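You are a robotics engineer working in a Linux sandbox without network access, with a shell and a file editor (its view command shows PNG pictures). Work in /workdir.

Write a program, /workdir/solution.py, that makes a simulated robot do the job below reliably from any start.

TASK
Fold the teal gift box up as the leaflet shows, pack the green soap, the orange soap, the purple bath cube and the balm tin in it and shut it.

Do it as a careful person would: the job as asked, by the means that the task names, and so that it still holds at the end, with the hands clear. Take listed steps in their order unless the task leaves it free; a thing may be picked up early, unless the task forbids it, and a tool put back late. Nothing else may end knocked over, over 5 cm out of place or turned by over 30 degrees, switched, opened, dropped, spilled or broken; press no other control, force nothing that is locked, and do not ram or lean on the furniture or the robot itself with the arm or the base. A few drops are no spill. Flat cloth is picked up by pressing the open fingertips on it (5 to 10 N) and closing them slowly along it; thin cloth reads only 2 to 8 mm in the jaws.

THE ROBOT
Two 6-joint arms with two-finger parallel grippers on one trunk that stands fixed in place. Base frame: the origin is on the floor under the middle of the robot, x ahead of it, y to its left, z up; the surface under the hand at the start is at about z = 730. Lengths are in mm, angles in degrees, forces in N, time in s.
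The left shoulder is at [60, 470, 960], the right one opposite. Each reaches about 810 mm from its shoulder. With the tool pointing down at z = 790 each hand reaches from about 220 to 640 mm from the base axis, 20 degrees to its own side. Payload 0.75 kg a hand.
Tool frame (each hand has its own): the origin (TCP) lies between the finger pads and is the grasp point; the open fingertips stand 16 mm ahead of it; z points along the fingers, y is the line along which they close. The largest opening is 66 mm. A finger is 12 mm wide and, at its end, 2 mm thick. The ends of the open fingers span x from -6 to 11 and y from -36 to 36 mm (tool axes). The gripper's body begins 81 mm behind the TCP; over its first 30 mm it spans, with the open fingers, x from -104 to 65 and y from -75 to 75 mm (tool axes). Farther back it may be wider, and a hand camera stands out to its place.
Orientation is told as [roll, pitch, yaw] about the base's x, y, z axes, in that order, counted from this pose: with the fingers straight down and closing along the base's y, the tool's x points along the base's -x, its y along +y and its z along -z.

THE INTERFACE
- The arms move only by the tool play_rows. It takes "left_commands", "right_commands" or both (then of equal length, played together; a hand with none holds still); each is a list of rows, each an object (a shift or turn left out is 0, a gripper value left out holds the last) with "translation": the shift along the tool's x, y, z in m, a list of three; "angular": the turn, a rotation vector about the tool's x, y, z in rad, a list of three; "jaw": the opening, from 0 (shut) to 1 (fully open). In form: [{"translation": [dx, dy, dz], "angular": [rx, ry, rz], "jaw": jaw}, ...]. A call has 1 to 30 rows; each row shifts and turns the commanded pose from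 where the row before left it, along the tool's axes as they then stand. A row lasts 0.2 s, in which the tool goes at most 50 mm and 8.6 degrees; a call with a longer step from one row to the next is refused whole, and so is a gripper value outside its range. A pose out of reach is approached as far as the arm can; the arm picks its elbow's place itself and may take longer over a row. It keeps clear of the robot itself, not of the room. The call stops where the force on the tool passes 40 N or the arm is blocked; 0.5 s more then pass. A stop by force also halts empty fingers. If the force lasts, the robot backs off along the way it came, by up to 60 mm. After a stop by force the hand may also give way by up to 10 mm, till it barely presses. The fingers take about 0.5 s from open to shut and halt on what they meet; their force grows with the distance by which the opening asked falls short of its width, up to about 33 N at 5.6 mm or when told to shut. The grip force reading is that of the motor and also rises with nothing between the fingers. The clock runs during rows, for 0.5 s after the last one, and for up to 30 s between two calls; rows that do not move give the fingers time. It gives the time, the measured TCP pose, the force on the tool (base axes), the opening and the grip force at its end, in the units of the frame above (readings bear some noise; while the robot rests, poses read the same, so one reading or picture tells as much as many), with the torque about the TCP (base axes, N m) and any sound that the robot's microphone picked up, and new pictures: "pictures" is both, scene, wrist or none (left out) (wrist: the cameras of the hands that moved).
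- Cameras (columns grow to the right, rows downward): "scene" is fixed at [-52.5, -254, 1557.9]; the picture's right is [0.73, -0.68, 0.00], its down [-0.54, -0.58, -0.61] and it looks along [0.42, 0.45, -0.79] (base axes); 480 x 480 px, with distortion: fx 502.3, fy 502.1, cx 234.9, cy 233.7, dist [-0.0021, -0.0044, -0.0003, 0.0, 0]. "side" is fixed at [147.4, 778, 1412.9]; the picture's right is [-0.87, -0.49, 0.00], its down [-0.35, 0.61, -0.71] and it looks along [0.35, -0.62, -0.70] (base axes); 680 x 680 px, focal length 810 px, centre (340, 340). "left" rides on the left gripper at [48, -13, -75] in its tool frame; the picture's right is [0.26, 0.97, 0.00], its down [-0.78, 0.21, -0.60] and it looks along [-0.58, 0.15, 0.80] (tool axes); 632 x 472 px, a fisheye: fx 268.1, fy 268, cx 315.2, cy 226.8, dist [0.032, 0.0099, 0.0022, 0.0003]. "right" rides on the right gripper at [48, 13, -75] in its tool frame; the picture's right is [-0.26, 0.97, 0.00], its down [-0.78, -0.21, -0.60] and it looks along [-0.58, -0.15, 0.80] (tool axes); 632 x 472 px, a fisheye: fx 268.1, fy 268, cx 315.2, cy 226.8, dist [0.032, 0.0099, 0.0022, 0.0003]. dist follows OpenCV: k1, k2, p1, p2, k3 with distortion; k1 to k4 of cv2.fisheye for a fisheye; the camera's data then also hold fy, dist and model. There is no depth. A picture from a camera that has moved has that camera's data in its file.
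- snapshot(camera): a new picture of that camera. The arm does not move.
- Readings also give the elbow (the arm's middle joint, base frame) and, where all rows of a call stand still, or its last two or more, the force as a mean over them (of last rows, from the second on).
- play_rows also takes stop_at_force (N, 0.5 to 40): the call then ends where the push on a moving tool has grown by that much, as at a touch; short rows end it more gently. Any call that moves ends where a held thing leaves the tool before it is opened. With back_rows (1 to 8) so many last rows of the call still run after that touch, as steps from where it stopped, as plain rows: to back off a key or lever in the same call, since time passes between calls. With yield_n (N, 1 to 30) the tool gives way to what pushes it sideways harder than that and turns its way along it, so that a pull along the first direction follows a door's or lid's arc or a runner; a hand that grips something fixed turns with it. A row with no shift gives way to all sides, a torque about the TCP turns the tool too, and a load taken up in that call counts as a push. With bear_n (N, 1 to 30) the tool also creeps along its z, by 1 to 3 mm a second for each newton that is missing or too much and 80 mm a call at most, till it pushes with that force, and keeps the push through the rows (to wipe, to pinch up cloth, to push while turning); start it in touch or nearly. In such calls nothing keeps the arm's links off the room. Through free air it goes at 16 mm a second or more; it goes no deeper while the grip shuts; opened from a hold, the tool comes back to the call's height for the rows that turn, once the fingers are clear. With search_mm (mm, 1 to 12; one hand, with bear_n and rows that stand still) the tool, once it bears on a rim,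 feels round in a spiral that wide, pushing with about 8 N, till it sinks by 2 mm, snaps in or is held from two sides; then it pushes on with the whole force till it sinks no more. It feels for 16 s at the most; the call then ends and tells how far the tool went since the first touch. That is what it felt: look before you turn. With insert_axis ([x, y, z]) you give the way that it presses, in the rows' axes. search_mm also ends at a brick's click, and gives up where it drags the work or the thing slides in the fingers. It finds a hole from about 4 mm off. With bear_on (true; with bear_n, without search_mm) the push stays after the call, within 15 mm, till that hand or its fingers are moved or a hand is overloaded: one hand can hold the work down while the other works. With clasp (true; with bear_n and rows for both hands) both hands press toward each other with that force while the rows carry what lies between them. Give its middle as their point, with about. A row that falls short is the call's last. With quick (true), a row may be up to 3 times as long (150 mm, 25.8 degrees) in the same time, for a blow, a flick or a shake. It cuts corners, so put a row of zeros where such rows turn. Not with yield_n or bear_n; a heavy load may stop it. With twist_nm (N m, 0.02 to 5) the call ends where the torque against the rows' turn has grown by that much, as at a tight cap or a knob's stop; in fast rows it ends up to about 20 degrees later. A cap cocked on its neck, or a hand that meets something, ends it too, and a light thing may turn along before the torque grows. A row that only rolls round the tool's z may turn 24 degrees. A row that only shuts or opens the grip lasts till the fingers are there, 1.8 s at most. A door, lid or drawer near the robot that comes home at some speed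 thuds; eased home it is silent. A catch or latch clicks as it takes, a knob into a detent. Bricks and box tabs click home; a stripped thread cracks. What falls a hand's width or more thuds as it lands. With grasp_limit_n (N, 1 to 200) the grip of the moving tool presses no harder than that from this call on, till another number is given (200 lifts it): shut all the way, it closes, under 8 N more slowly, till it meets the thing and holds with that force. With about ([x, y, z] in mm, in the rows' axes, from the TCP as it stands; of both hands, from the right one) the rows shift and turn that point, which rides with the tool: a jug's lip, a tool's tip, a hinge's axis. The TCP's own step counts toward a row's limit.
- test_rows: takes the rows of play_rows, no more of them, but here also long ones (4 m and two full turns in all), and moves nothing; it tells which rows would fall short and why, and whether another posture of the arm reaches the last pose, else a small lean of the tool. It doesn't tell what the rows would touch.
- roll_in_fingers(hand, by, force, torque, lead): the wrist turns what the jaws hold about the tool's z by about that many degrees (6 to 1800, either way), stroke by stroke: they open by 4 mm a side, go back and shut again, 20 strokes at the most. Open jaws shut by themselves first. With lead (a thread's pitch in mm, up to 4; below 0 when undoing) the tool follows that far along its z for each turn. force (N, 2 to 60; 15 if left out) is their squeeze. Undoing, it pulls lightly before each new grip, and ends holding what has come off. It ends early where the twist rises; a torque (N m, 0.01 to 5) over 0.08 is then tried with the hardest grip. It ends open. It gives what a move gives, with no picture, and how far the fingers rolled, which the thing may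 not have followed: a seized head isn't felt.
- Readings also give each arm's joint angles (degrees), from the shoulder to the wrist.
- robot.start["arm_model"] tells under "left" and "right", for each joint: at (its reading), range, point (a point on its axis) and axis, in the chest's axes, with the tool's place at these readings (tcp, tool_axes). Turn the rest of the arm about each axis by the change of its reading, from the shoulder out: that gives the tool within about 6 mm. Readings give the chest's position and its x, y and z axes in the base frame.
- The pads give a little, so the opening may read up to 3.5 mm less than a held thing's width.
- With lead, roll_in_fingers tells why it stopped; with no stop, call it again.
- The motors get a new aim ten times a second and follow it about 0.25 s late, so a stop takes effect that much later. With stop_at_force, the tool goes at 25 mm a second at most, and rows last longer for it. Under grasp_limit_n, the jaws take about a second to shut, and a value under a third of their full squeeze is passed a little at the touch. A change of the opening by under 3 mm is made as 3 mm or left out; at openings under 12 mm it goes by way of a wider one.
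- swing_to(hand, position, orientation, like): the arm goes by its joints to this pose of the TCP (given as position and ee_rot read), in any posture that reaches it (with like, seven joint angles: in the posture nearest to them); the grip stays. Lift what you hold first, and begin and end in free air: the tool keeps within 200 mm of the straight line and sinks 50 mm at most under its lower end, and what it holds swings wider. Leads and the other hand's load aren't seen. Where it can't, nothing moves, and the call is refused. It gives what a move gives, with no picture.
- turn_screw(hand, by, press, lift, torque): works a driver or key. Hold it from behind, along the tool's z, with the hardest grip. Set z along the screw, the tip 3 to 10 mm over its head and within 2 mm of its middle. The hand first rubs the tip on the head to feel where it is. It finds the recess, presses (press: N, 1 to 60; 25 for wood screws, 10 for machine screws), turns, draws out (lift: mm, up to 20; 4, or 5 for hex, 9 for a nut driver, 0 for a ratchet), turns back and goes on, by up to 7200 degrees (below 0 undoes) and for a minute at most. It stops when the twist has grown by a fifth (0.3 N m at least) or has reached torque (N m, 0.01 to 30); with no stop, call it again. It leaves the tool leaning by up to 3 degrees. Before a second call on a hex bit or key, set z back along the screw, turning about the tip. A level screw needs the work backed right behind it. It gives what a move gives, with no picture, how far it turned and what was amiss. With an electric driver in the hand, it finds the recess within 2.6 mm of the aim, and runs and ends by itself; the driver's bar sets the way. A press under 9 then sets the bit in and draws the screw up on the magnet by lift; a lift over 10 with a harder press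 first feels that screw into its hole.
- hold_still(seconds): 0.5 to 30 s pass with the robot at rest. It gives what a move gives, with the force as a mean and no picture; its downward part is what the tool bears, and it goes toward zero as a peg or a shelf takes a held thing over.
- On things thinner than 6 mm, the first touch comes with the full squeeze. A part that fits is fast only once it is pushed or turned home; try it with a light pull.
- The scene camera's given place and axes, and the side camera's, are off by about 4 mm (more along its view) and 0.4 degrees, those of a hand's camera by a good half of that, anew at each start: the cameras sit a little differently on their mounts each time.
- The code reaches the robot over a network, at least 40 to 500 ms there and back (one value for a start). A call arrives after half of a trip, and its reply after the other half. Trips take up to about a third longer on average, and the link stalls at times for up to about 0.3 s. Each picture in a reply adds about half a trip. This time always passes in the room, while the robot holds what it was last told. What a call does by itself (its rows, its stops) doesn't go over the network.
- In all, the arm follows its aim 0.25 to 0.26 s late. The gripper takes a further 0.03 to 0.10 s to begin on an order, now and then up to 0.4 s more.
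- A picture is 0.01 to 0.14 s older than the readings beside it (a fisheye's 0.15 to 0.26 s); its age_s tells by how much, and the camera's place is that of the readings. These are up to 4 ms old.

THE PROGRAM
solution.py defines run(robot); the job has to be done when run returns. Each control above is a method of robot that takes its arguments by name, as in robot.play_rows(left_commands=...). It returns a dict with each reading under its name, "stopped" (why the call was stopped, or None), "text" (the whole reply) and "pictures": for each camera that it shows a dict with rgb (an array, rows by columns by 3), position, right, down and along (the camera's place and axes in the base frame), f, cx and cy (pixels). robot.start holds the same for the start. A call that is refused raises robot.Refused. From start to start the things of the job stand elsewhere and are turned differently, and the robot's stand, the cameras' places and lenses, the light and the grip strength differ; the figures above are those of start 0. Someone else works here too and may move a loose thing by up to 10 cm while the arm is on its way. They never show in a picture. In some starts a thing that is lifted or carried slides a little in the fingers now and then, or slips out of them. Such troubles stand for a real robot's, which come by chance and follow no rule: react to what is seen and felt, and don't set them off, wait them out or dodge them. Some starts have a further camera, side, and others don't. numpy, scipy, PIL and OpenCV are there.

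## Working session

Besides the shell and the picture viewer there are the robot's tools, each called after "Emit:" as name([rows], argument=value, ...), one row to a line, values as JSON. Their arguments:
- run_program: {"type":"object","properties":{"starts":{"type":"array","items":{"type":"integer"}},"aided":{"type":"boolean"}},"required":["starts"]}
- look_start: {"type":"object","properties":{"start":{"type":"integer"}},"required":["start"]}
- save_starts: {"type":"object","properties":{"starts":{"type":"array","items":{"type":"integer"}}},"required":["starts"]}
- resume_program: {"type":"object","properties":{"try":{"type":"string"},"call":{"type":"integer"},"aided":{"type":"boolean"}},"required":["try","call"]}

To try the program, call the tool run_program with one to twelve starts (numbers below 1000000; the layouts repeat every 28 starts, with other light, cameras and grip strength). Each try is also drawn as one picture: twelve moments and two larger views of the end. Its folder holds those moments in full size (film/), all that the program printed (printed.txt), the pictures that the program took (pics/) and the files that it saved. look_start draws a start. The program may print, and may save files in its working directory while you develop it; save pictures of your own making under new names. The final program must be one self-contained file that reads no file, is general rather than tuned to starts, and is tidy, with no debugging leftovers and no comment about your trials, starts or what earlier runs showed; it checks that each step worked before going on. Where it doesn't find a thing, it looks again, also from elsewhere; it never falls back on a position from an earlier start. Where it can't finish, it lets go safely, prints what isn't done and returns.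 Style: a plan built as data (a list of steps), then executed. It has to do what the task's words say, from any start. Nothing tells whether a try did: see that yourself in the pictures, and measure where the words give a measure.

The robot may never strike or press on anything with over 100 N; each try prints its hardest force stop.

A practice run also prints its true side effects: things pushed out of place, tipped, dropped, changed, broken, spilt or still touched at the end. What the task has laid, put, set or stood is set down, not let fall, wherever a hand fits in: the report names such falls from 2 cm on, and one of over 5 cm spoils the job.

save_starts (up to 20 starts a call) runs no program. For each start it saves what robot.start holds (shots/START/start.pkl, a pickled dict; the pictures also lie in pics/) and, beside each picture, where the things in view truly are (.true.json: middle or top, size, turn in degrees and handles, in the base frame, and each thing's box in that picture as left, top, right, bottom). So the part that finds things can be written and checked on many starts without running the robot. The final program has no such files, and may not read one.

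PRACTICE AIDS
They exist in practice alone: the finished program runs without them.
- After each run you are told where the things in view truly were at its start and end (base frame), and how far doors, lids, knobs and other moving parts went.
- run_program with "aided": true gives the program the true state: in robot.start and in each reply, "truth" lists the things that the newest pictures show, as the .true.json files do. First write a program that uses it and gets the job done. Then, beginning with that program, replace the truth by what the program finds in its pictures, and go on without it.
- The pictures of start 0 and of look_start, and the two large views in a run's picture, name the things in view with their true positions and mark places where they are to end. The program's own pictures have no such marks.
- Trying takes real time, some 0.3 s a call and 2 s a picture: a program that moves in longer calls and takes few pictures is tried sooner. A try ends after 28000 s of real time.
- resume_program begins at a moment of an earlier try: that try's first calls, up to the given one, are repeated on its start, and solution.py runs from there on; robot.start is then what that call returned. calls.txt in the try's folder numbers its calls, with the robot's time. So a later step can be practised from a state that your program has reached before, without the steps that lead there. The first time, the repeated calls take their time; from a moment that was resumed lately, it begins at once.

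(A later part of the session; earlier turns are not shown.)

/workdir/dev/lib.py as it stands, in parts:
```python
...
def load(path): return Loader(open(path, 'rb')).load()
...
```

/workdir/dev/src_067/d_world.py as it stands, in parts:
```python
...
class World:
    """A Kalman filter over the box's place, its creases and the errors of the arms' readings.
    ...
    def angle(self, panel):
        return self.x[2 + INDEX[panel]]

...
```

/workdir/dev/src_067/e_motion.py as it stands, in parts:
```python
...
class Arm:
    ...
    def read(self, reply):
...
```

```bash
cd /workdir && python3 - <<'EOF'
import sys; exec(open('/workdir/dev/lib.py').read())
chains, seen = load('/workdir/runs/068_start66/seen.pkl')
last=None
for s in seen:
    if s['call']>360 and 'post' in s:
        w=World(chains); w.x=s['post']
        t=(round(w.angle('left lid wing'),1), s['fresh'].get('left lid wing'), round(w.angle('right lid wing'),1), s['fresh'].get('right lid wing'))
        if t!=last and s['call']<640: print(s['call'],s['hand'],s['where'][-32:],t)
        last=t
EOF
python3 dev/tr.py 068_66 365 381 | cut -c1-190; sed -n '1,/^def ear/p' src/h_folding.py | head -190
```

```text
365 left stand_up>inspect:1108 (np.float64(21.1), None, np.float64(93.2), 93.1)
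367 left pinch>approach>approach:1126 (np.float64(20.1), 19.2, np.float64(93.4), 93.1)
380 left stand_up>inspect:1108 (np.float64(87.8), 86.2, np.float64(93.4), 93.0)
382 left lever>approach>approach:1126 (np.float64(87.7), 86.2, np.float64(93.4), 93.0)
395 left stand_up>inspect:1108 (np.float64(87.7), 86.1, np.float64(93.4), 93.0)
409 left stand_up>inspect:1108 (np.float64(86.9), 86.1, np.float64(93.4), 93.0)
411 left pinch>approach>approach:1126 (np.float64(87.0), None, np.float64(93.3), 93.0)
420 left aise_back>make_room>inspect:1108 (np.float64(87.0), None, np.float64(93.3), None)
422 left aise_back>make_room>inspect:1108 (np.float64(86.9), None, np.float64(93.4), None)
425 right hold>approach>approach:1126 (np.float64(86.8), None, np.float64(93.3), None)
433 left swing_lid>approach>approach:1126 (np.float64(86.8), None, np.float64(93.2), 93.0)
447 left aise_back>swing_lid>inspect:1108 (np.float64(86.5), 86.0, np.float64(92.0), 90.8)
462 left regain>inspect:1108 (np.float64(86.3), 86.0, np.float64(91.1), 90.8)
482 right pack:2032 (np.float64(86.3), 86.0, np.float64(91.1), None)
497 left pack:2032 (np.float64(86.4), None, np.float64(90.8), 90.8)
517 right pack:2032 (np.float64(86.4), 86.0, np.float64(90.8), None)
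536 right pack:2032 (np.float64(86.3), None, np.float64(90.6), 90.8)
555 right pack:2032 (np.float64(86.3), 86.0, np.float64(90.6), None)
558 left look_over:2042 (np.float64(86.3), None, np.float64(90.6), 90.8)
560 left pinch>approach>approach:1126 (np.float64(86.3), None, np.float64(90.4), 90.8)
569 left tuck_flap>make_room>inspect:1108 (np.float64(86.3), None, np.float64(90.5), 90.8)
571 left tuck_flap>make_room>inspect:1108 (np.float64(86.2), 86.0, np.float64(90.5), None)
574 right hold>approach>approach:1126 (np.float64(86.2), None, np.float64(90.4), None)
594 left regain>inspect:1108 (np.float64(86.2), 82.5, np.float64(90.4), 90.8)
596 left regain>inspect:1108 (np.float64(86.1), 82.5, np.float64(90.4), 90.8)
598 left regain>inspect:1108 (np.float64(86.1), 82.5, np.float64(90.5), 90.8)
602 right hold>approach>approach:1126 (np.float64(86.1), 82.5, np.float64(90.5), None)
608 left swing_lid>approach>approach:1126 (np.float64(86.1), None, np.float64(90.6), 90.8)
623 left shut_lid>swing_lid>inspect:1108 (np.float64(86.0), 82.5, np.float64(89.4), 90.1)
625 left pinch>approach>approach:1126 (np.float64(86.0), None, np.float64(89.4), 90.1)
634 left tuck_flap>make_room>inspect:1108 (np.float64(86.0), 82.5, np.float64(89.5), 90.1)
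636 left tuck_flap>make_room>inspect:1108 (np.float64(85.9), 82.5, np.float64(89.6), 90.1)
639 right hold>approach>approach:1126 (np.float64(85.9), None, np.float64(89.5), None)
365 look l inspect 0.89 llw=21~3 @421 170 0 moved[2.4 -3.6 -1.6] err[-0.4 -3.6 0.1]
365 ## stand up the left lid wing | @421 170 0
366 L approach>app 12 [-113 186 43][1 0 -90] e[0 -1 1] F[1 -1 4] w50.0
367 look l pinch>approach>approach 0.85 @422 172 0 moved[1.2 1.5 0.3] err[0.8 -2.2 0.4]
368 L bend>pinch:1170 1 [-115 186 41][0 0 -90] e[-1 0 0] F[-1 -1 4] w50.0
369 L bend>pinch>settle 6 [-113 186 3][0 0 -90] e[1 -1 0] F[2 -1 4] w50.0
370 look l bend>pinch>settle 0.85 @422 172 0 moved[0.2 0.1 0. ] err[1. -2.1 0.4]
371 L bend>pinch>settle 3 [-113 186 3][0 0 -90] e[1 0 0] F[-6 1 4] w50.0
372 L bend>pinch:1183 15 [-88 187 34][0 0 -90] e[-1 1 0] F[-7 2 2] w2.0
373 L bend>pinch>grip_card 1 [-88 187 34][0 0 -90] e[-1 1 0] F[-7 1 2] w2.0
374 L bend:1432 13 [-58 187 18][-57 0 -90] e[1 0 -1] F[-11 3 5] w1.7
376 L bend:1434 7 [-86 188 34][-2 0 -90] e[0 1 0] F[7 -3 -6] w1.7
377 L bend>release 2 [-87 188 34][-2 0 -90] e[-1 2 0] F[4 -1 -6] w23.7
378 L bend>withdraw 6 [-87 186 120][-2 0 -90] e[-1 0 1] F[0 1 -8] w23.7
379 L inspect>tr 7 [-81 132 160][0 0 -90] e[0 0 1] F[-6 4 2] w65.9
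380 look l inspect 0.88 llw=88/86 @423 172 1 moved[0.6 -0.3 0.9] err[2.6 -3.4 1.3]
380 ## stand up the lid flap | @423 172 1
381 L approach>app 18 [0 247 25][-1 0 0] e[0 1 0] F[2 -1 5] w61.0
LIFTED = 17.0  # From this angle on a finger gets behind a panel.
FRONT, LID = ("front wall", "wall top", "inner wall"), ("back wall", "lid", "lid flap")
LID_PLACE, LID_SPAN = 40.0, 32.0  # Where a finger guides the lid: from the lid's middle line and from its end.


def spring_back(angle):
    """Where a crease comes to rest after it has been held at an angle."""
    return 0.59 * angle - 2


def lever_stance(rig, panel):
    """How the jaws take a panel for levering: its crease, the free edge, the inner tip's distance, the opening and the tilt."""
    world = rig.world
    crease, angle = world.crease(panel), world.angle(panel)
    if panel == "inner wall":
        crease, angle = world.box() @ CREASE[INDEX[panel]], angle + 1.1 * world.angle("wall top")
    _, out, top = polar(LENGTH[panel], max(angle, 0))
    play = 4.5 if top < 2 else 6.0
    back = min(OPEN - out - play, 10 if top < 2 else 30)
    return crease, top, back, back + out + play, np.clip(0.6 * top - 2.7, -1.5, 2.5)


def planted(crease, lean, back, width, roll, z=CARD / 2):
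    """Jaws across a crease, rolled over their inner fingertip, which stands back from it on the card."""
    return crease @ over(-back, z + 2 * sin(max(roll, 0)), *lean, roll, width)


def lever(rig, panel):
    """Raises a low panel with one fingertip planted inside its crease and the other behind its free edge.

    The jaws roll over the planted tip.
    """
    world, length, roll = rig.world, LENGTH[panel], 46.0

    def rolling(lean):
        crease, _, back, opening, _ = lever_stance(rig, panel)
        return [planted(crease, lean, back, opening, r) for r in np.linspace(0, roll, 5)]

    def hovering(height=None):
        crease, top, back, opening, tilt = lever_stance(rig, panel)
        return planted(crease, lean, back, opening, tilt, 6 if height is None else top + height)

    lean = rig.easiest(LEFT, {lean: cost + 70 * rig.stances[panel, lean[0]] for lean, cost in LEANS.items()}, rolling)
    approach(rig, LEFT, lambda: hovering(25), lever_stance(rig, panel)[3])
    rig.move(LEFT, hovering(25), jaw=lever_stance(rig, panel)[3], grasp_limit_n=200)
    rig.settle(LEFT, hovering, 2, look=True)
    crease, top, back, opening, tilt = lever_stance(rig, panel)
    flat, inner, at = top < 2, 1 if lean[0] else -1, partial(planted, crease, lean, back)
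    if flat:
        tilt += (0, -1, 1)[rig.stances[panel, lean[0]] % 3]
        rig.stances[panel, lean[0]] += 1
    finger = 0 if flat else inner * opening / 2
    rig.move(LEFT, at(opening, tilt), step=2, jaw=opening, push=-2 * Z, finger=finger)
    rig.stay(LEFT, hold=1, push=-14 * Z, finger=finger)
    snug = np.sqrt(length ** 2 - top ** 2) + back - 4
    rig.stay(LEFT, jaw=snug, hold=0, grasp_limit_n=14 if flat else 7, push=-14 * Z, finger=finger)
    rolls, firm = np.r_[tilt, steps(tilt, 22, 1.8), steps(22, roll, 4)], 19 if top < 5 else 14
    presses = np.interp(rolls, (0, 8, 20, 34), (14, firm, firm, 11))
    contact = max(top - opening * sin(tilt), 1) + back * sin(rolls)
    gaps = np.maximum(np.sqrt((length ** 2 - contact ** 2).clip(0)) + back * cos(rolls), back / cos(roll) + 5)
    world.loosen(7, 2.5)
    world.expect(panel, max(world.angle(panel), 8) + 6, 14)
    rig.follow(LEFT, list(map(at, gaps, rolls)), jaw=gaps - 12,
               push=-np.outer(presses, Z), finger=inner * gaps[-1] / 2, grasp_limit_n=8)
    widths = steps(gaps[-1], OPEN, 14)
    easing = [at(w, roll - 10 * (k + 1) / len(widths), 6) for k, w in enumerate(widths)]
    rig.follow(LEFT, [at(gaps[-1], roll, 2), at(gaps[-1], roll, 4)] + easing, jaw=[None, None, *widths], grasp_limit_n=200)
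    rig.release(LEFT, OPEN)
    rig.move(LEFT, shift(*-5 * crease[:3, 1]) @ at(OPEN, roll / 2, length + 20))


def overbend(rig, panel, angle):
    """Presses a standing panel down toward its parent with one fingertip, while the other is planted on the parent."""
    world, length, before = rig.world, LENGTH[panel], rig.world.angle(panel)
    out = length * max(cos(before), 0) + 8
    back = min(OPEN - out, 50)

    def pressing(a):
        """The opening and the roll that put the outer fingertip on the panel at this angle."""
        _, y, z = back * Y + polar(0.59 * back, a) + polar(CARD / 2, a - 90)
        return np.hypot(y, z), np.degrees(np.arctan2(z, y))

    def standing(z):
        return planted(world.crease(panel), lean, back, back + out, 4, z)

    way = [*np.linspace((back + out, 4), pressing(100), 7), *map(pressing, steps(100, angle, 7))]
    lean = rig.easiest(LEFT, LEANS, lambda lean: [planted(world.crease(panel), lean, back, *stage) for stage in way[::3] + way[-1:]])
    approach(rig, LEFT, lambda: standing(length + 20), back + out)
    rig.move(LEFT, standing(length + 20), jaw=back + out, grasp_limit_n=200)
    rig.settle(LEFT, lambda: standing(8))
    poses, widths = [planted(world.crease(panel), lean, back, *stage) for stage in way], [width for width, _ in way]
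    inner = 1 if lean[0] else -1
    rig.move(LEFT, poses[0], step=2, push=-2 * Z, finger=inner * widths[0] / 2)
    world.loosen(6, 2.5)
    world.attempt(panel, max(before, spring_back(angle)), 7)
    rig.follow(LEFT, poses, jaw=widths, push=-12 * Z, finger=inner * widths[-1] / 2, grasp_limit_n=20, hold=2)
    rig.wait(5)
    rig.follow(LEFT, poses[-2:3:-1], jaw=widths[-2:3:-1], push=-4 * Z, finger=inner * widths[-1] / 2, grasp_limit_n=200)
    rig.follow(LEFT, [shift(z=z) @ poses[4] for z in (2, 4, 7)])
    rig.release(LEFT, widths[4])
    rig.move(LEFT, standing(length + 20))


def bend(rig, panel, angle):
    """Pinches a raised panel and holds it overbent for a while."""
    world = rig.world
    flip, pitch = rig.easiest(LEFT, LEANS, lambda lean: [
        world.crease(panel) @ pose for pose in [over(30, 5, *lean)] +
        [turn(X, a) @ over(0, 32, *lean) for a in np.linspace(0, angle - 90, 6)]])
    before = world.angle(panel)
    grip, crease = pinch(rig, panel, flip, pitch), world.crease(panel)
    world.loosen(7, 2.5)
    world.attempt(panel, max(before, spring_back(angle)), 10)
    rig.follow(LEFT, [crease @ turn(X, a) @ grip for a in steps(0, angle - 90, 5)], push=-2 * Z, hold=1)
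    rig.wait(5)
    rig.follow(LEFT, [crease @ turn(X, a) @ grip for a in steps(angle - 90, 2, 8)])
    rig.release(LEFT, 24 if angle > 130 else OPEN)
    rig.withdraw(LEFT)


def lift_a_side(rig):
    """Levers up a side, so that the blank can be taken by it; if none is well placed, slides the blank first."""
    now = rig.world.x[BOX]
    moves = vec(*product(range(-100, 101, 20), range(-100, 101, 20), [0]))
    bother = sum(crowding(rig, footprint(rig), now + share * moves) for share in (0.5, 1)) / 4
    costs = []
    for side in SIDES:
        points = apply(CREASE[INDEX[side]], [(0, LENGTH[side], 0), (0, -150, 0)])
        costs.append(strain(rig, on_table(points, now + moves)).max(1) + 0.5 * crowding(rig, points[:1], now + moves) + bother
                     + 0.05 * norm(moves) + 6 * moves.any(1) - 0.3 * rig.world.angle(side))
    side, choice = np.unravel_index(np.argmin(costs), np.shape(costs))
    if moves[choice].any():
        slide(rig, moves[choice])
    else:
        lever(rig, SIDES[side])
    inspect(rig)


def stand_up(rig, panel, rest, station):
    """One stroke toward leaving a panel standing at about the angle rest."""
    make_room(rig, station)
    angle, needed = rig.world.angle(panel), (rest + 2) / 0.59
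    if angle < LIFTED:
        lever(rig, panel)
    elif angle < 68:
        bend(rig, panel, min(needed, 147))
    else:
        overbend(rig, panel, needed + 2)
    inspect(rig)


def turn_ear(rig, ear):
    """Pinches an ear from above and swings it in, well past square."""
    world, side, hinge = rig.world, PANELS[ear][0], CREASE[INDEX[ear]]
    right, back = np.sign(hinge[:2, 3])

    def at(angle, depth=20.0, level=True):
        grip = frame([right * back * Y, -back * Z, -right * X], (right * (143.5 - depth), back * 90.2, 0))
        pose, foot = world.panels()[INDEX[side]] @ turn(hinge[:3, 0], angle, hinge[:3, 3]) @ grip, world.crease(side)
        tilted = turn(foot[:3, 0], 84 - world.angle(side), foot[:3, 3]) @ pose
        return tilted if level else frame(tilted[:3, :3].T, pose[:3, 3])

    approach(rig, LEFT, lambda: at(world.angle(ear), -25, False), 26)
    start = world.angle(ear)
    rig.postures(LEFT, [at(a) for a in steps(start, 152, 7)])
    rig.move(LEFT, at(start, -5, False))
    rig.settle(LEFT, lambda: at(start, level=False))
    grip_card(rig, LEFT)
    world.attempt(ear, 84, 12)
    world.doubt(3, side)
    world.loosen(2.5, 1.5)
    rig.follow(LEFT, [at(a) for a in steps(start, 152, 7)], hold=1)
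    rig.wait(5)
    rig.follow(LEFT, [at(a) for a in steps(152, 88, 8)])
    rig.release(LEFT, 22)
    rig.move(LEFT, at(88, -30))


def turn_ears(rig, ears, x):
    """Swings ears in while the right hand holds the blank down by its inner wall, at x."""
    world = rig.world
    make_room(rig, "ears")
    if world.looks[RIGHT] < 3:
        acquaint_right(rig)
    places = {lean: tool(x, -161, CARD / 2, 0, -9 * (lean > 25), -lean) for lean in range(21, 52, 5)}
    lean = rig.easiest(RIGHT, {lean: 4 * abs(lean - 31) for lean in places},
                       lambda lean: [shift(z=z) @ world.box() @ places[lean] for z in (42, 0)])
    hold(rig, RIGHT, places[lean], 13, height=70)
    for ear in ears:
        if world.angle(ear) < 76:
```

```bash
cd /workdir && cat src/d_world.py; sed -n '/^def swing_lid/,/^def raise_back/p' src/h_folding.py; grep -n "^LID" src/*.py
```

```text
BOX, ANGLES = slice(0, 3), slice(3, 17)
ARM = {"left": slice(17, 34), "right": slice(34, 51)}
FOUND, SURE = 0.6, 0.86  # Shares of the box's edges that a picture has to confirm: at the least, and to need no second one.
ARM_SPREAD = vec(0.8, 0.8, 1, 3, 3, 3, 2, 2, 2, 0.2, 0.2, 0.8, 0.8, 0.8, 0.25, 0.25, 0.25)


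def screws(axes, points):
    """Velocity fields of turns by one degree."""
    return np.radians(np.hstack([axes, np.cross(points, axes)]))


SLIDES = np.hstack([np.zeros((3, 3)), np.eye(3)])


def lying(x, y, yaw):
    return shift(x, y, TABLE + CARD / 2) @ turn(Z, yaw)


class World:
    """A Kalman filter over the box's place, its creases and the errors of the arms' readings.

    An arm's error consists of six joint offsets, a shift and a tilt of its foot, and a passing rest.
    """

    def __init__(self, chains):
        self.chains = chains
        self.looks, self.locked = dict.fromkeys(HANDS, 0), set()
        self.x = np.zeros(51)
        self.cov = np.diag(np.r_[15, 15, 3, np.full(14, 0.2), ARM_SPREAD, ARM_SPREAD] ** 2)

    def box(self):
        return lying(*self.x[BOX])

    def put(self, pose, mm, degrees):
        """Takes it that the box has been moved to about this pose."""
        self.x[BOX] = *pose[:2, 3], np.degrees(np.arctan2(pose[1, 0], pose[0, 0]))
        self.loosen(mm, degrees)

    def panels(self):
        return placed_panels(self.box(), self.x[ANGLES])

    def angle(self, panel):
        return self.x[2 + INDEX[panel]]

    def spread(self, panel):
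        return np.sqrt(np.diag(self.cov))[2 + INDEX[panel]]

    def unsure(self):
        return [panel for panel in NAMES[1:] if self.spread(panel) > 5]

    def height(self):
        return edge_points(self.panels())[:, 2].max() - TABLE

    def crease(self, panel):
        return self.panels()[PARENT[INDEX[panel]]] @ CREASE[INDEX[panel]]

    def gap(self, points):
        """How near points come to the card."""
        poses = self.panels()
        local = (points - poses[:, None, :3, 3]) @ poses[:, :3, :3]
        outside = (local[..., :2] @ BOUNDS[:, :, :2].transpose(0, 2, 1) + BOUNDS[:, None, :, 2]).max(2)
        return np.hypot(outside.clip(0), local[..., 2]).min()

    def expect(self, panel, angle, spread):
        if panel not in self.locked:
            i = 2 + INDEX[panel]
            self.cov[i, :] = self.cov[:, i] = 0
            self.x[i], self.cov[i, i] = angle, spread ** 2

    def lock(self, *panels):
        """Takes it that panels stand square for good."""
        for panel in panels:
            self.expect(panel, 90, 0.1)
        self.locked.update(panels)

    def attempt(self, panel, angle, spread):
        """Expects a panel at an angle, without ruling out that it stays as it is."""
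        self.expect(panel, angle, max(spread, abs(angle - self.angle(panel)) / 2.5))

    def doubt(self, degrees, *panels):
        for panel in set(panels) - self.locked:
            self.cov[2 + INDEX[panel], 2 + INDEX[panel]] += degrees ** 2

    def loosen(self, mm, degrees):
        self.cov[BOX, BOX] += np.diag([mm, mm, degrees]) ** 2

    def arm_moved(self, hand, degrees):
        keep = np.exp(-degrees / 40)
        rest = slice(ARM[hand].start + 11, ARM[hand].stop)
        self.x[rest] *= keep
        self.cov[rest, :] *= keep
        self.cov[:, rest] *= keep
        self.cov[rest, rest] += np.diag(ARM_SPREAD[11:] ** 2) * (1 - keep ** 2)

    def foot(self, hand):
        error = self.x[ARM[hand]]
        return shift(*error[6:9]) @ turn((*error[9:11], 0), about=self.chains[hand].shoulder)

    def tip(self, hand, q):
        """Where the fingertips truly are at these joint readings."""
        error = self.x[ARM[hand]]
        return displaced(self.foot(hand) @ self.chains[hand].forward(q + error[:6])[0], error[11:14], error[14:])

    def joints(self, hand, pose, q=None):
        error = self.x[ARM[hand]]
        plain = inverse(self.foot(hand)) @ displaced(pose, -error[11:14], -error[14:])
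        q, miss = self.chains[hand].solve(plain, None if q is None else q + error[:6])
        return q - error[:6], miss

    def misses(self, hand, q, mount, picture, k, target, normal):
        """How far edge points lie from their targets in the picture, and how that changes with the state."""
        camera, poses = self.tip(hand, q) @ mount, self.panels()
        points = self.edges(camera)[0][k]
        miss, *moved = (((picture.pixels(apply(inverse(camera), points + 0.05 * way)) - target) * normal).sum(1)
                        for way in (0 * X, X, Y, Z))
        gradient = (np.array(moved) - miss).T / 0.05
        creases = np.array([poses[PARENT[i]] @ CREASE[i] for i in range(1, len(NAMES))])
        tip, joints, axes = self.chains[hand].forward(q)
        wrench = np.hstack([np.cross(points, gradient), gradient])
        slopes = np.zeros((len(points), len(self.x)))
        slopes[:, BOX] = wrench @ np.vstack([SLIDES[:2], screws(Z, poses[0, :3, 3])]).T
        slopes[:, ANGLES] = wrench @ screws(creases[:, :3, 0], creases[:, :3, 3]).T * CARRIED[EDGE_OWNERS[k]]
        slopes[:, ARM[hand]] = -wrench @ np.vstack([screws(axes, joints), SLIDES, screws(np.eye(3)[:2], joints[1]),
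                                                    SLIDES, screws(np.eye(3), tip[:3, 3])]).T
        return miss, slopes

    def edges(self, camera):
        """Outline points on the faces turned to the camera, with their directions and outward normals."""
        poses = self.panels()
        points, axes = edge_points(poses), poses[EDGE_OWNERS, :3, :3]
        outward, face = np.einsum("nij,nj->ni", axes, EDGE_NORMALS), axes[:, :, 2]
        points += face * (CARD / 2 * np.sign(((camera[:3, 3] - points) * face).sum(1)))[:, None]
        return points, np.cross(face, outward), outward

    def outline(self, picture, camera):
        """The edge points in view: their numbers, pixels and normals, and whether no card lies behind them."""
        points, along, outward = self.edges(camera)
        poses, axes, eye = self.panels(), camera[:3, :3], camera[:3, 3]
        local = (points - eye) @ axes
        k = np.flatnonzero(picture.shows(local))
        pixels, normal = across(picture, local[k], along[k] @ axes, outward[k] @ axes)
        inside, on, near, far = (cast(poses, eye, picture.rays(pixels + off * normal) @ axes.T) for off in (-3, 0, 3, 6))
        distance, behind = norm(local[k]), np.minimum(near, far).min(0)
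        faced = inside.argmin(0) == EDGE_OWNERS[k]
        keep = (on.min(0) > distance - 4) & np.isfinite(inside.min(0)) & (np.isinf(behind) | faced & (behind > distance + 8))
        return k[keep], pixels[keep], normal[keep], np.isinf(behind[keep])

    def match(self, picture, camera, span):
        """Edge points that the picture shows within span pixels, their places there, and the points that it should show."""
        k, pixels, normal, free = self.outline(picture, camera)
        if not len(k):
            return k, pixels, normal, k
        offsets = np.arange(-span - 3, span + 3.01, 0.5)
        track = pixels[:, None] + offsets[:, None] * normal[:, None]
        card, cyan = sample(picture.card, track), sample(picture.cyan, track)
        i = np.arange(6, len(offsets) - 6)
        fall = (cyan[:, i - 2] - cyan[:, i + 2]) / (np.maximum(cyan[:, i - 2], cyan[:, i + 2]).clip(0) + 15)
        inside, outside = card[:, i - 6] + card[:, i - 4], card[:, i + 6] + card[:, i + 4]
        strength = np.where(free[:, None], fall * (outside < -0.8), np.abs(fall) * (np.abs(outside) > 0.3) * (span < 9))
        score = np.where((inside > 0.8) & (strength > 0.16), np.abs(cyan[:, i - 1] - cyan[:, i + 1]), 0)
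        score = score * np.exp(-0.5 * (offsets[i] / (span + 1)) ** 2)
        best, found = score.argmax(1) + 6, score.max(1) > 1
        target = pixels + normal * (offsets[best] + 0.5 * step_place(cyan, best, 3))[:, None]
        hidden = (card[:, np.abs(offsets) <= 3] == 0).any(1)
        return k[found], target[found], normal[found], k[found | free & ~hidden]

    def search_place(self, picture, camera, spread):
        """Moves the box to where the outline of its well-known panels fits the picture best."""
        k, _, normal, free = self.outline(picture, camera)
        known = ~(CARRIED & (np.sqrt(np.diag(self.cov))[ANGLES] > 5)).any(1)[EDGE_OWNERS[k]] & free
        if known.sum() < 20:
            return
        stride = 1 + known.sum() // 150
        points, normal = self.edges(camera)[0][k[known]][::stride], normal[known][::stride]
        grid = np.stack(np.meshgrid(*[np.linspace(-2.8, 2.8, count) for count in (19, 19, 11)]), -1).reshape(-1, 3)
        moves = grid * spread
        reach = 3 + 0.35 * spread[0] * picture.focus[0] / np.median(norm(points - camera[:3, 3]))
        arms = (points[:, :2] - self.x[:2]) @ (1, 1j)
        flat = arms * np.exp(1j * np.radians(moves[:, 2:])) + ((moves[:, :2] + self.x[:2]) @ (1, 1j))[:, None]
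        pixels = picture.pixels(apply(inverse(camera), np.stack(np.broadcast_arrays(flat.real, flat.imag, points[:, 2]), -1)))
        blurred = cv2.GaussianBlur(picture.card, (0, 0), reach / 2)
        score = (sample(blurred, pixels - reach * normal) - sample(blurred, pixels + reach * normal)).mean(1)
        self.x[BOX] += moves[(score - 0.012 * norm(grid) ** 2).argmax()]

    def search_angle(self, picture, camera, panel):
        """Turns a panel to the angle at which its edges and its area fit the picture best."""
        i, mean, spread = 2 + INDEX[panel], self.angle(panel), self.spread(panel)
        angles = np.arange(np.clip(mean - 3 * spread, -12, 120), np.clip(mean + 3 * spread, 3, 135), 3.0)
        pixels = np.stack(np.meshgrid(*[np.arange(4, size, 7) for size in picture.card.shape[::-1]]), -1).reshape(-1, 2)
        card, rays = picture.card[pixels[:, 1], pixels[:, 0]], picture.rays(pixels) @ camera[:3, :3].T
        moved = CARRIED[:, INDEX[panel] - 1]
        bare = (card != 0) & np.isinf(cast(self.panels(), camera[:3, 3], rays, ~moved)).all(0)
        scores = []
        for angle in angles:
            self.x[i] = angle
            k, _, _, due = self.match(picture, camera, 3)
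            covered = np.isfinite(cast(self.panels(), camera[:3, 3], rays[bare], moved)).any(0)
            scores.append(2 * len(k) - len(due) + 0.25 * card[bare][covered].sum() - 2 * ((angle - mean) / spread) ** 2)
        self.x[i] = angles[np.argmax(scores)]

    def refine(self, hand, q, mount, picture, prior, spans):
        """Fits the whole state to the picture's edges; gives its covariance, the points that fit and those that should."""
        knowledge = np.linalg.inv(self.cov)
        for span in spans:
            k, target, normal, due = self.match(picture, self.tip(hand, q) @ mount, span)
            if len(k) < 12:
                return self.cov, k[:0], due
            for _ in range(2):
                miss, slopes = self.misses(hand, q, mount, picture, k, target, normal)
                weight = 0.2 / (max(0.7, span / 4) ** 2 + miss ** 2)
                total = knowledge + slopes.T @ (slopes * weight[:, None])
                self.x = self.x - np.linalg.solve(total, slopes.T @ (weight * miss) + knowledge @ (self.x - prior))
        return np.linalg.inv(total), k[np.abs(miss) < 1.5], due

    def fit(self, hand, q, mount, picture):
        """Fits the state to a hand camera's picture, if the box is found in it.

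        Gives the share of the box's edges that fit, and the panels that aren't where they were taken to be.
        """
        prior, camera = self.x.copy(), self.tip(hand, q) @ mount
        rough = self.looks[hand] < 3
        spread = np.sqrt(np.diag(self.cov)[BOX] + rough * vec(12, 12, 3) ** 2)
        if spread[:2].max() > 2.5:
            self.search_place(picture, camera, np.maximum(spread, (spread[:2].max(), spread[:2].max(), 1)))
        unsure = self.unsure()
        for panel in unsure + unsure[:-1]:
            self.search_angle(picture, camera, panel)
        spans = (30, 20, 12, 6, 3, 3) if rough or spread[0] > 14 else (12, 7, 4, 3, 3)
        cov, fitting, due = self.refine(hand, q, mount, picture, prior, spans)
        share = len(fitting) / max(len(due), 30)
        if share < FOUND:
            self.x = prior
            return share, []
        self.cov = cov
        fitting, due = (np.bincount(EDGE_OWNERS[k], minlength=len(NAMES)) for k in (fitting, due))
        return share, [name for name, a, b in list(zip(NAMES, fitting, due))[1:] if b >= 15 and a < 0.12 * b]

    def belief(self):
        return self.x.copy(), self.cov.copy()

    def observe(self, hand, q, mount, picture, earlier=None):
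        """Takes in a picture and gives the share that fits; goes back to an earlier belief if that suits it better."""
        share, astray = self.fit(hand, q, mount, picture)
        if earlier and share < SURE:
            kept, (self.x, self.cov) = self.belief(), (part.copy() for part in earlier)
            rival = self.fit(hand, q, mount, picture)
            if rival[0] > max(share + 0.05, FOUND):
                share, astray = rival
            else:
                self.x, self.cov = kept
        self.looks[hand] += share >= FOUND
        if hand == LEFT:
            self.doubt(30, *astray)
        return share

    def foresee(self, hand, q, mount, picture):
        """How many edge points a picture like this one would show from a posture, and the spreads that it would leave."""
        k, pixels, normal, free = self.outline(picture, self.tip(hand, q) @ mount)
        if free.sum() < 12:
            return 0, np.sqrt(np.diag(self.cov))
        clear = free & (sample(picture.card, pixels[None])[0] != 0)
        slopes = self.misses(hand, q, mount, picture, k[clear], pixels[clear], normal[clear])[1]
        return clear.sum(), np.sqrt(np.diag(np.linalg.inv(np.linalg.inv(self.cov) + 0.05 * slopes.T @ slopes)))
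def swing_lid(rig, there, back):
    """Leads the back wall and the lid by a wing to one pair of angles, holds them there and eases off to another pair."""
    world = rig.world

    def at(angles, out=0.0):
        swing = turn(X, angles[0], 59.6 * Y) @ turn(X, angles[1], 113.5 * Y)
        return world.box() @ swing @ tool(87.3, 168, 29, 90, 0, 42 + sum(angles) / 9) @ shift(z=-out)

    def way(first, last):
        return [at(angles) for angles in np.linspace(first, last, int(np.abs(np.subtract(last, first)).max() / 5) + 2)[1:]]

    start = [world.angle(panel) for panel in LID[:2]]
    rig.postures(LEFT, [at(start, 50), *way(start, there)])
    hold_front(rig, -10, 62)
    approach(rig, LEFT, lambda: at(start, 50), 40, max(110, world.height() + 50))
    rig.settle(LEFT, lambda: at(start, 22))
    rig.move(LEFT, at(start), step=8, hold=1)
    grip_card(rig, LEFT, 12)
    world.attempt("back wall", 38, 14)
    world.attempt("lid", 0, 2)
    world.doubt(2, "right lid wing")
    world.loosen(4, 2)
    for poses in np.array_split(way(start, there), 3):
        rig.follow(LEFT, poses, hold=1)
    rig.wait(4)
    rig.follow(LEFT, way(there, back))
    rig.release(LEFT, 26)
    rig.move(LEFT, at(back, 55))
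    rig.withdraw(RIGHT, 30)
    inspect(rig)


def raise_back(rig):
src/h_folding.py:3:LID_PLACE, LID_SPAN = 40.0, 32.0  # Where a finger guides the lid: from the lid's middle line and from its end.
```

```bash
cd /workdir; md5sum solution.py dev/final_067.py; wc -l src/*.py; ls runs | tail -5
```

```text
15881b98ee9b2735430e14afa23c3d5a  solution.py
8a8e9a2b346de4504fa090b467305559  dev/final_067.py
   160 src/a_geometry.py
   100 src/b_blank.py
   105 src/c_picture.py
   263 src/d_world.py
   311 src/e_motion.py
    94 src/f_survey.py
   271 src/g_handling.py
   509 src/h_folding.py
   218 src/i_packing.py
    82 src/z_plan.py
  2113 total
068_start62
068_start66
068_start67
068_start70
068_start72
```

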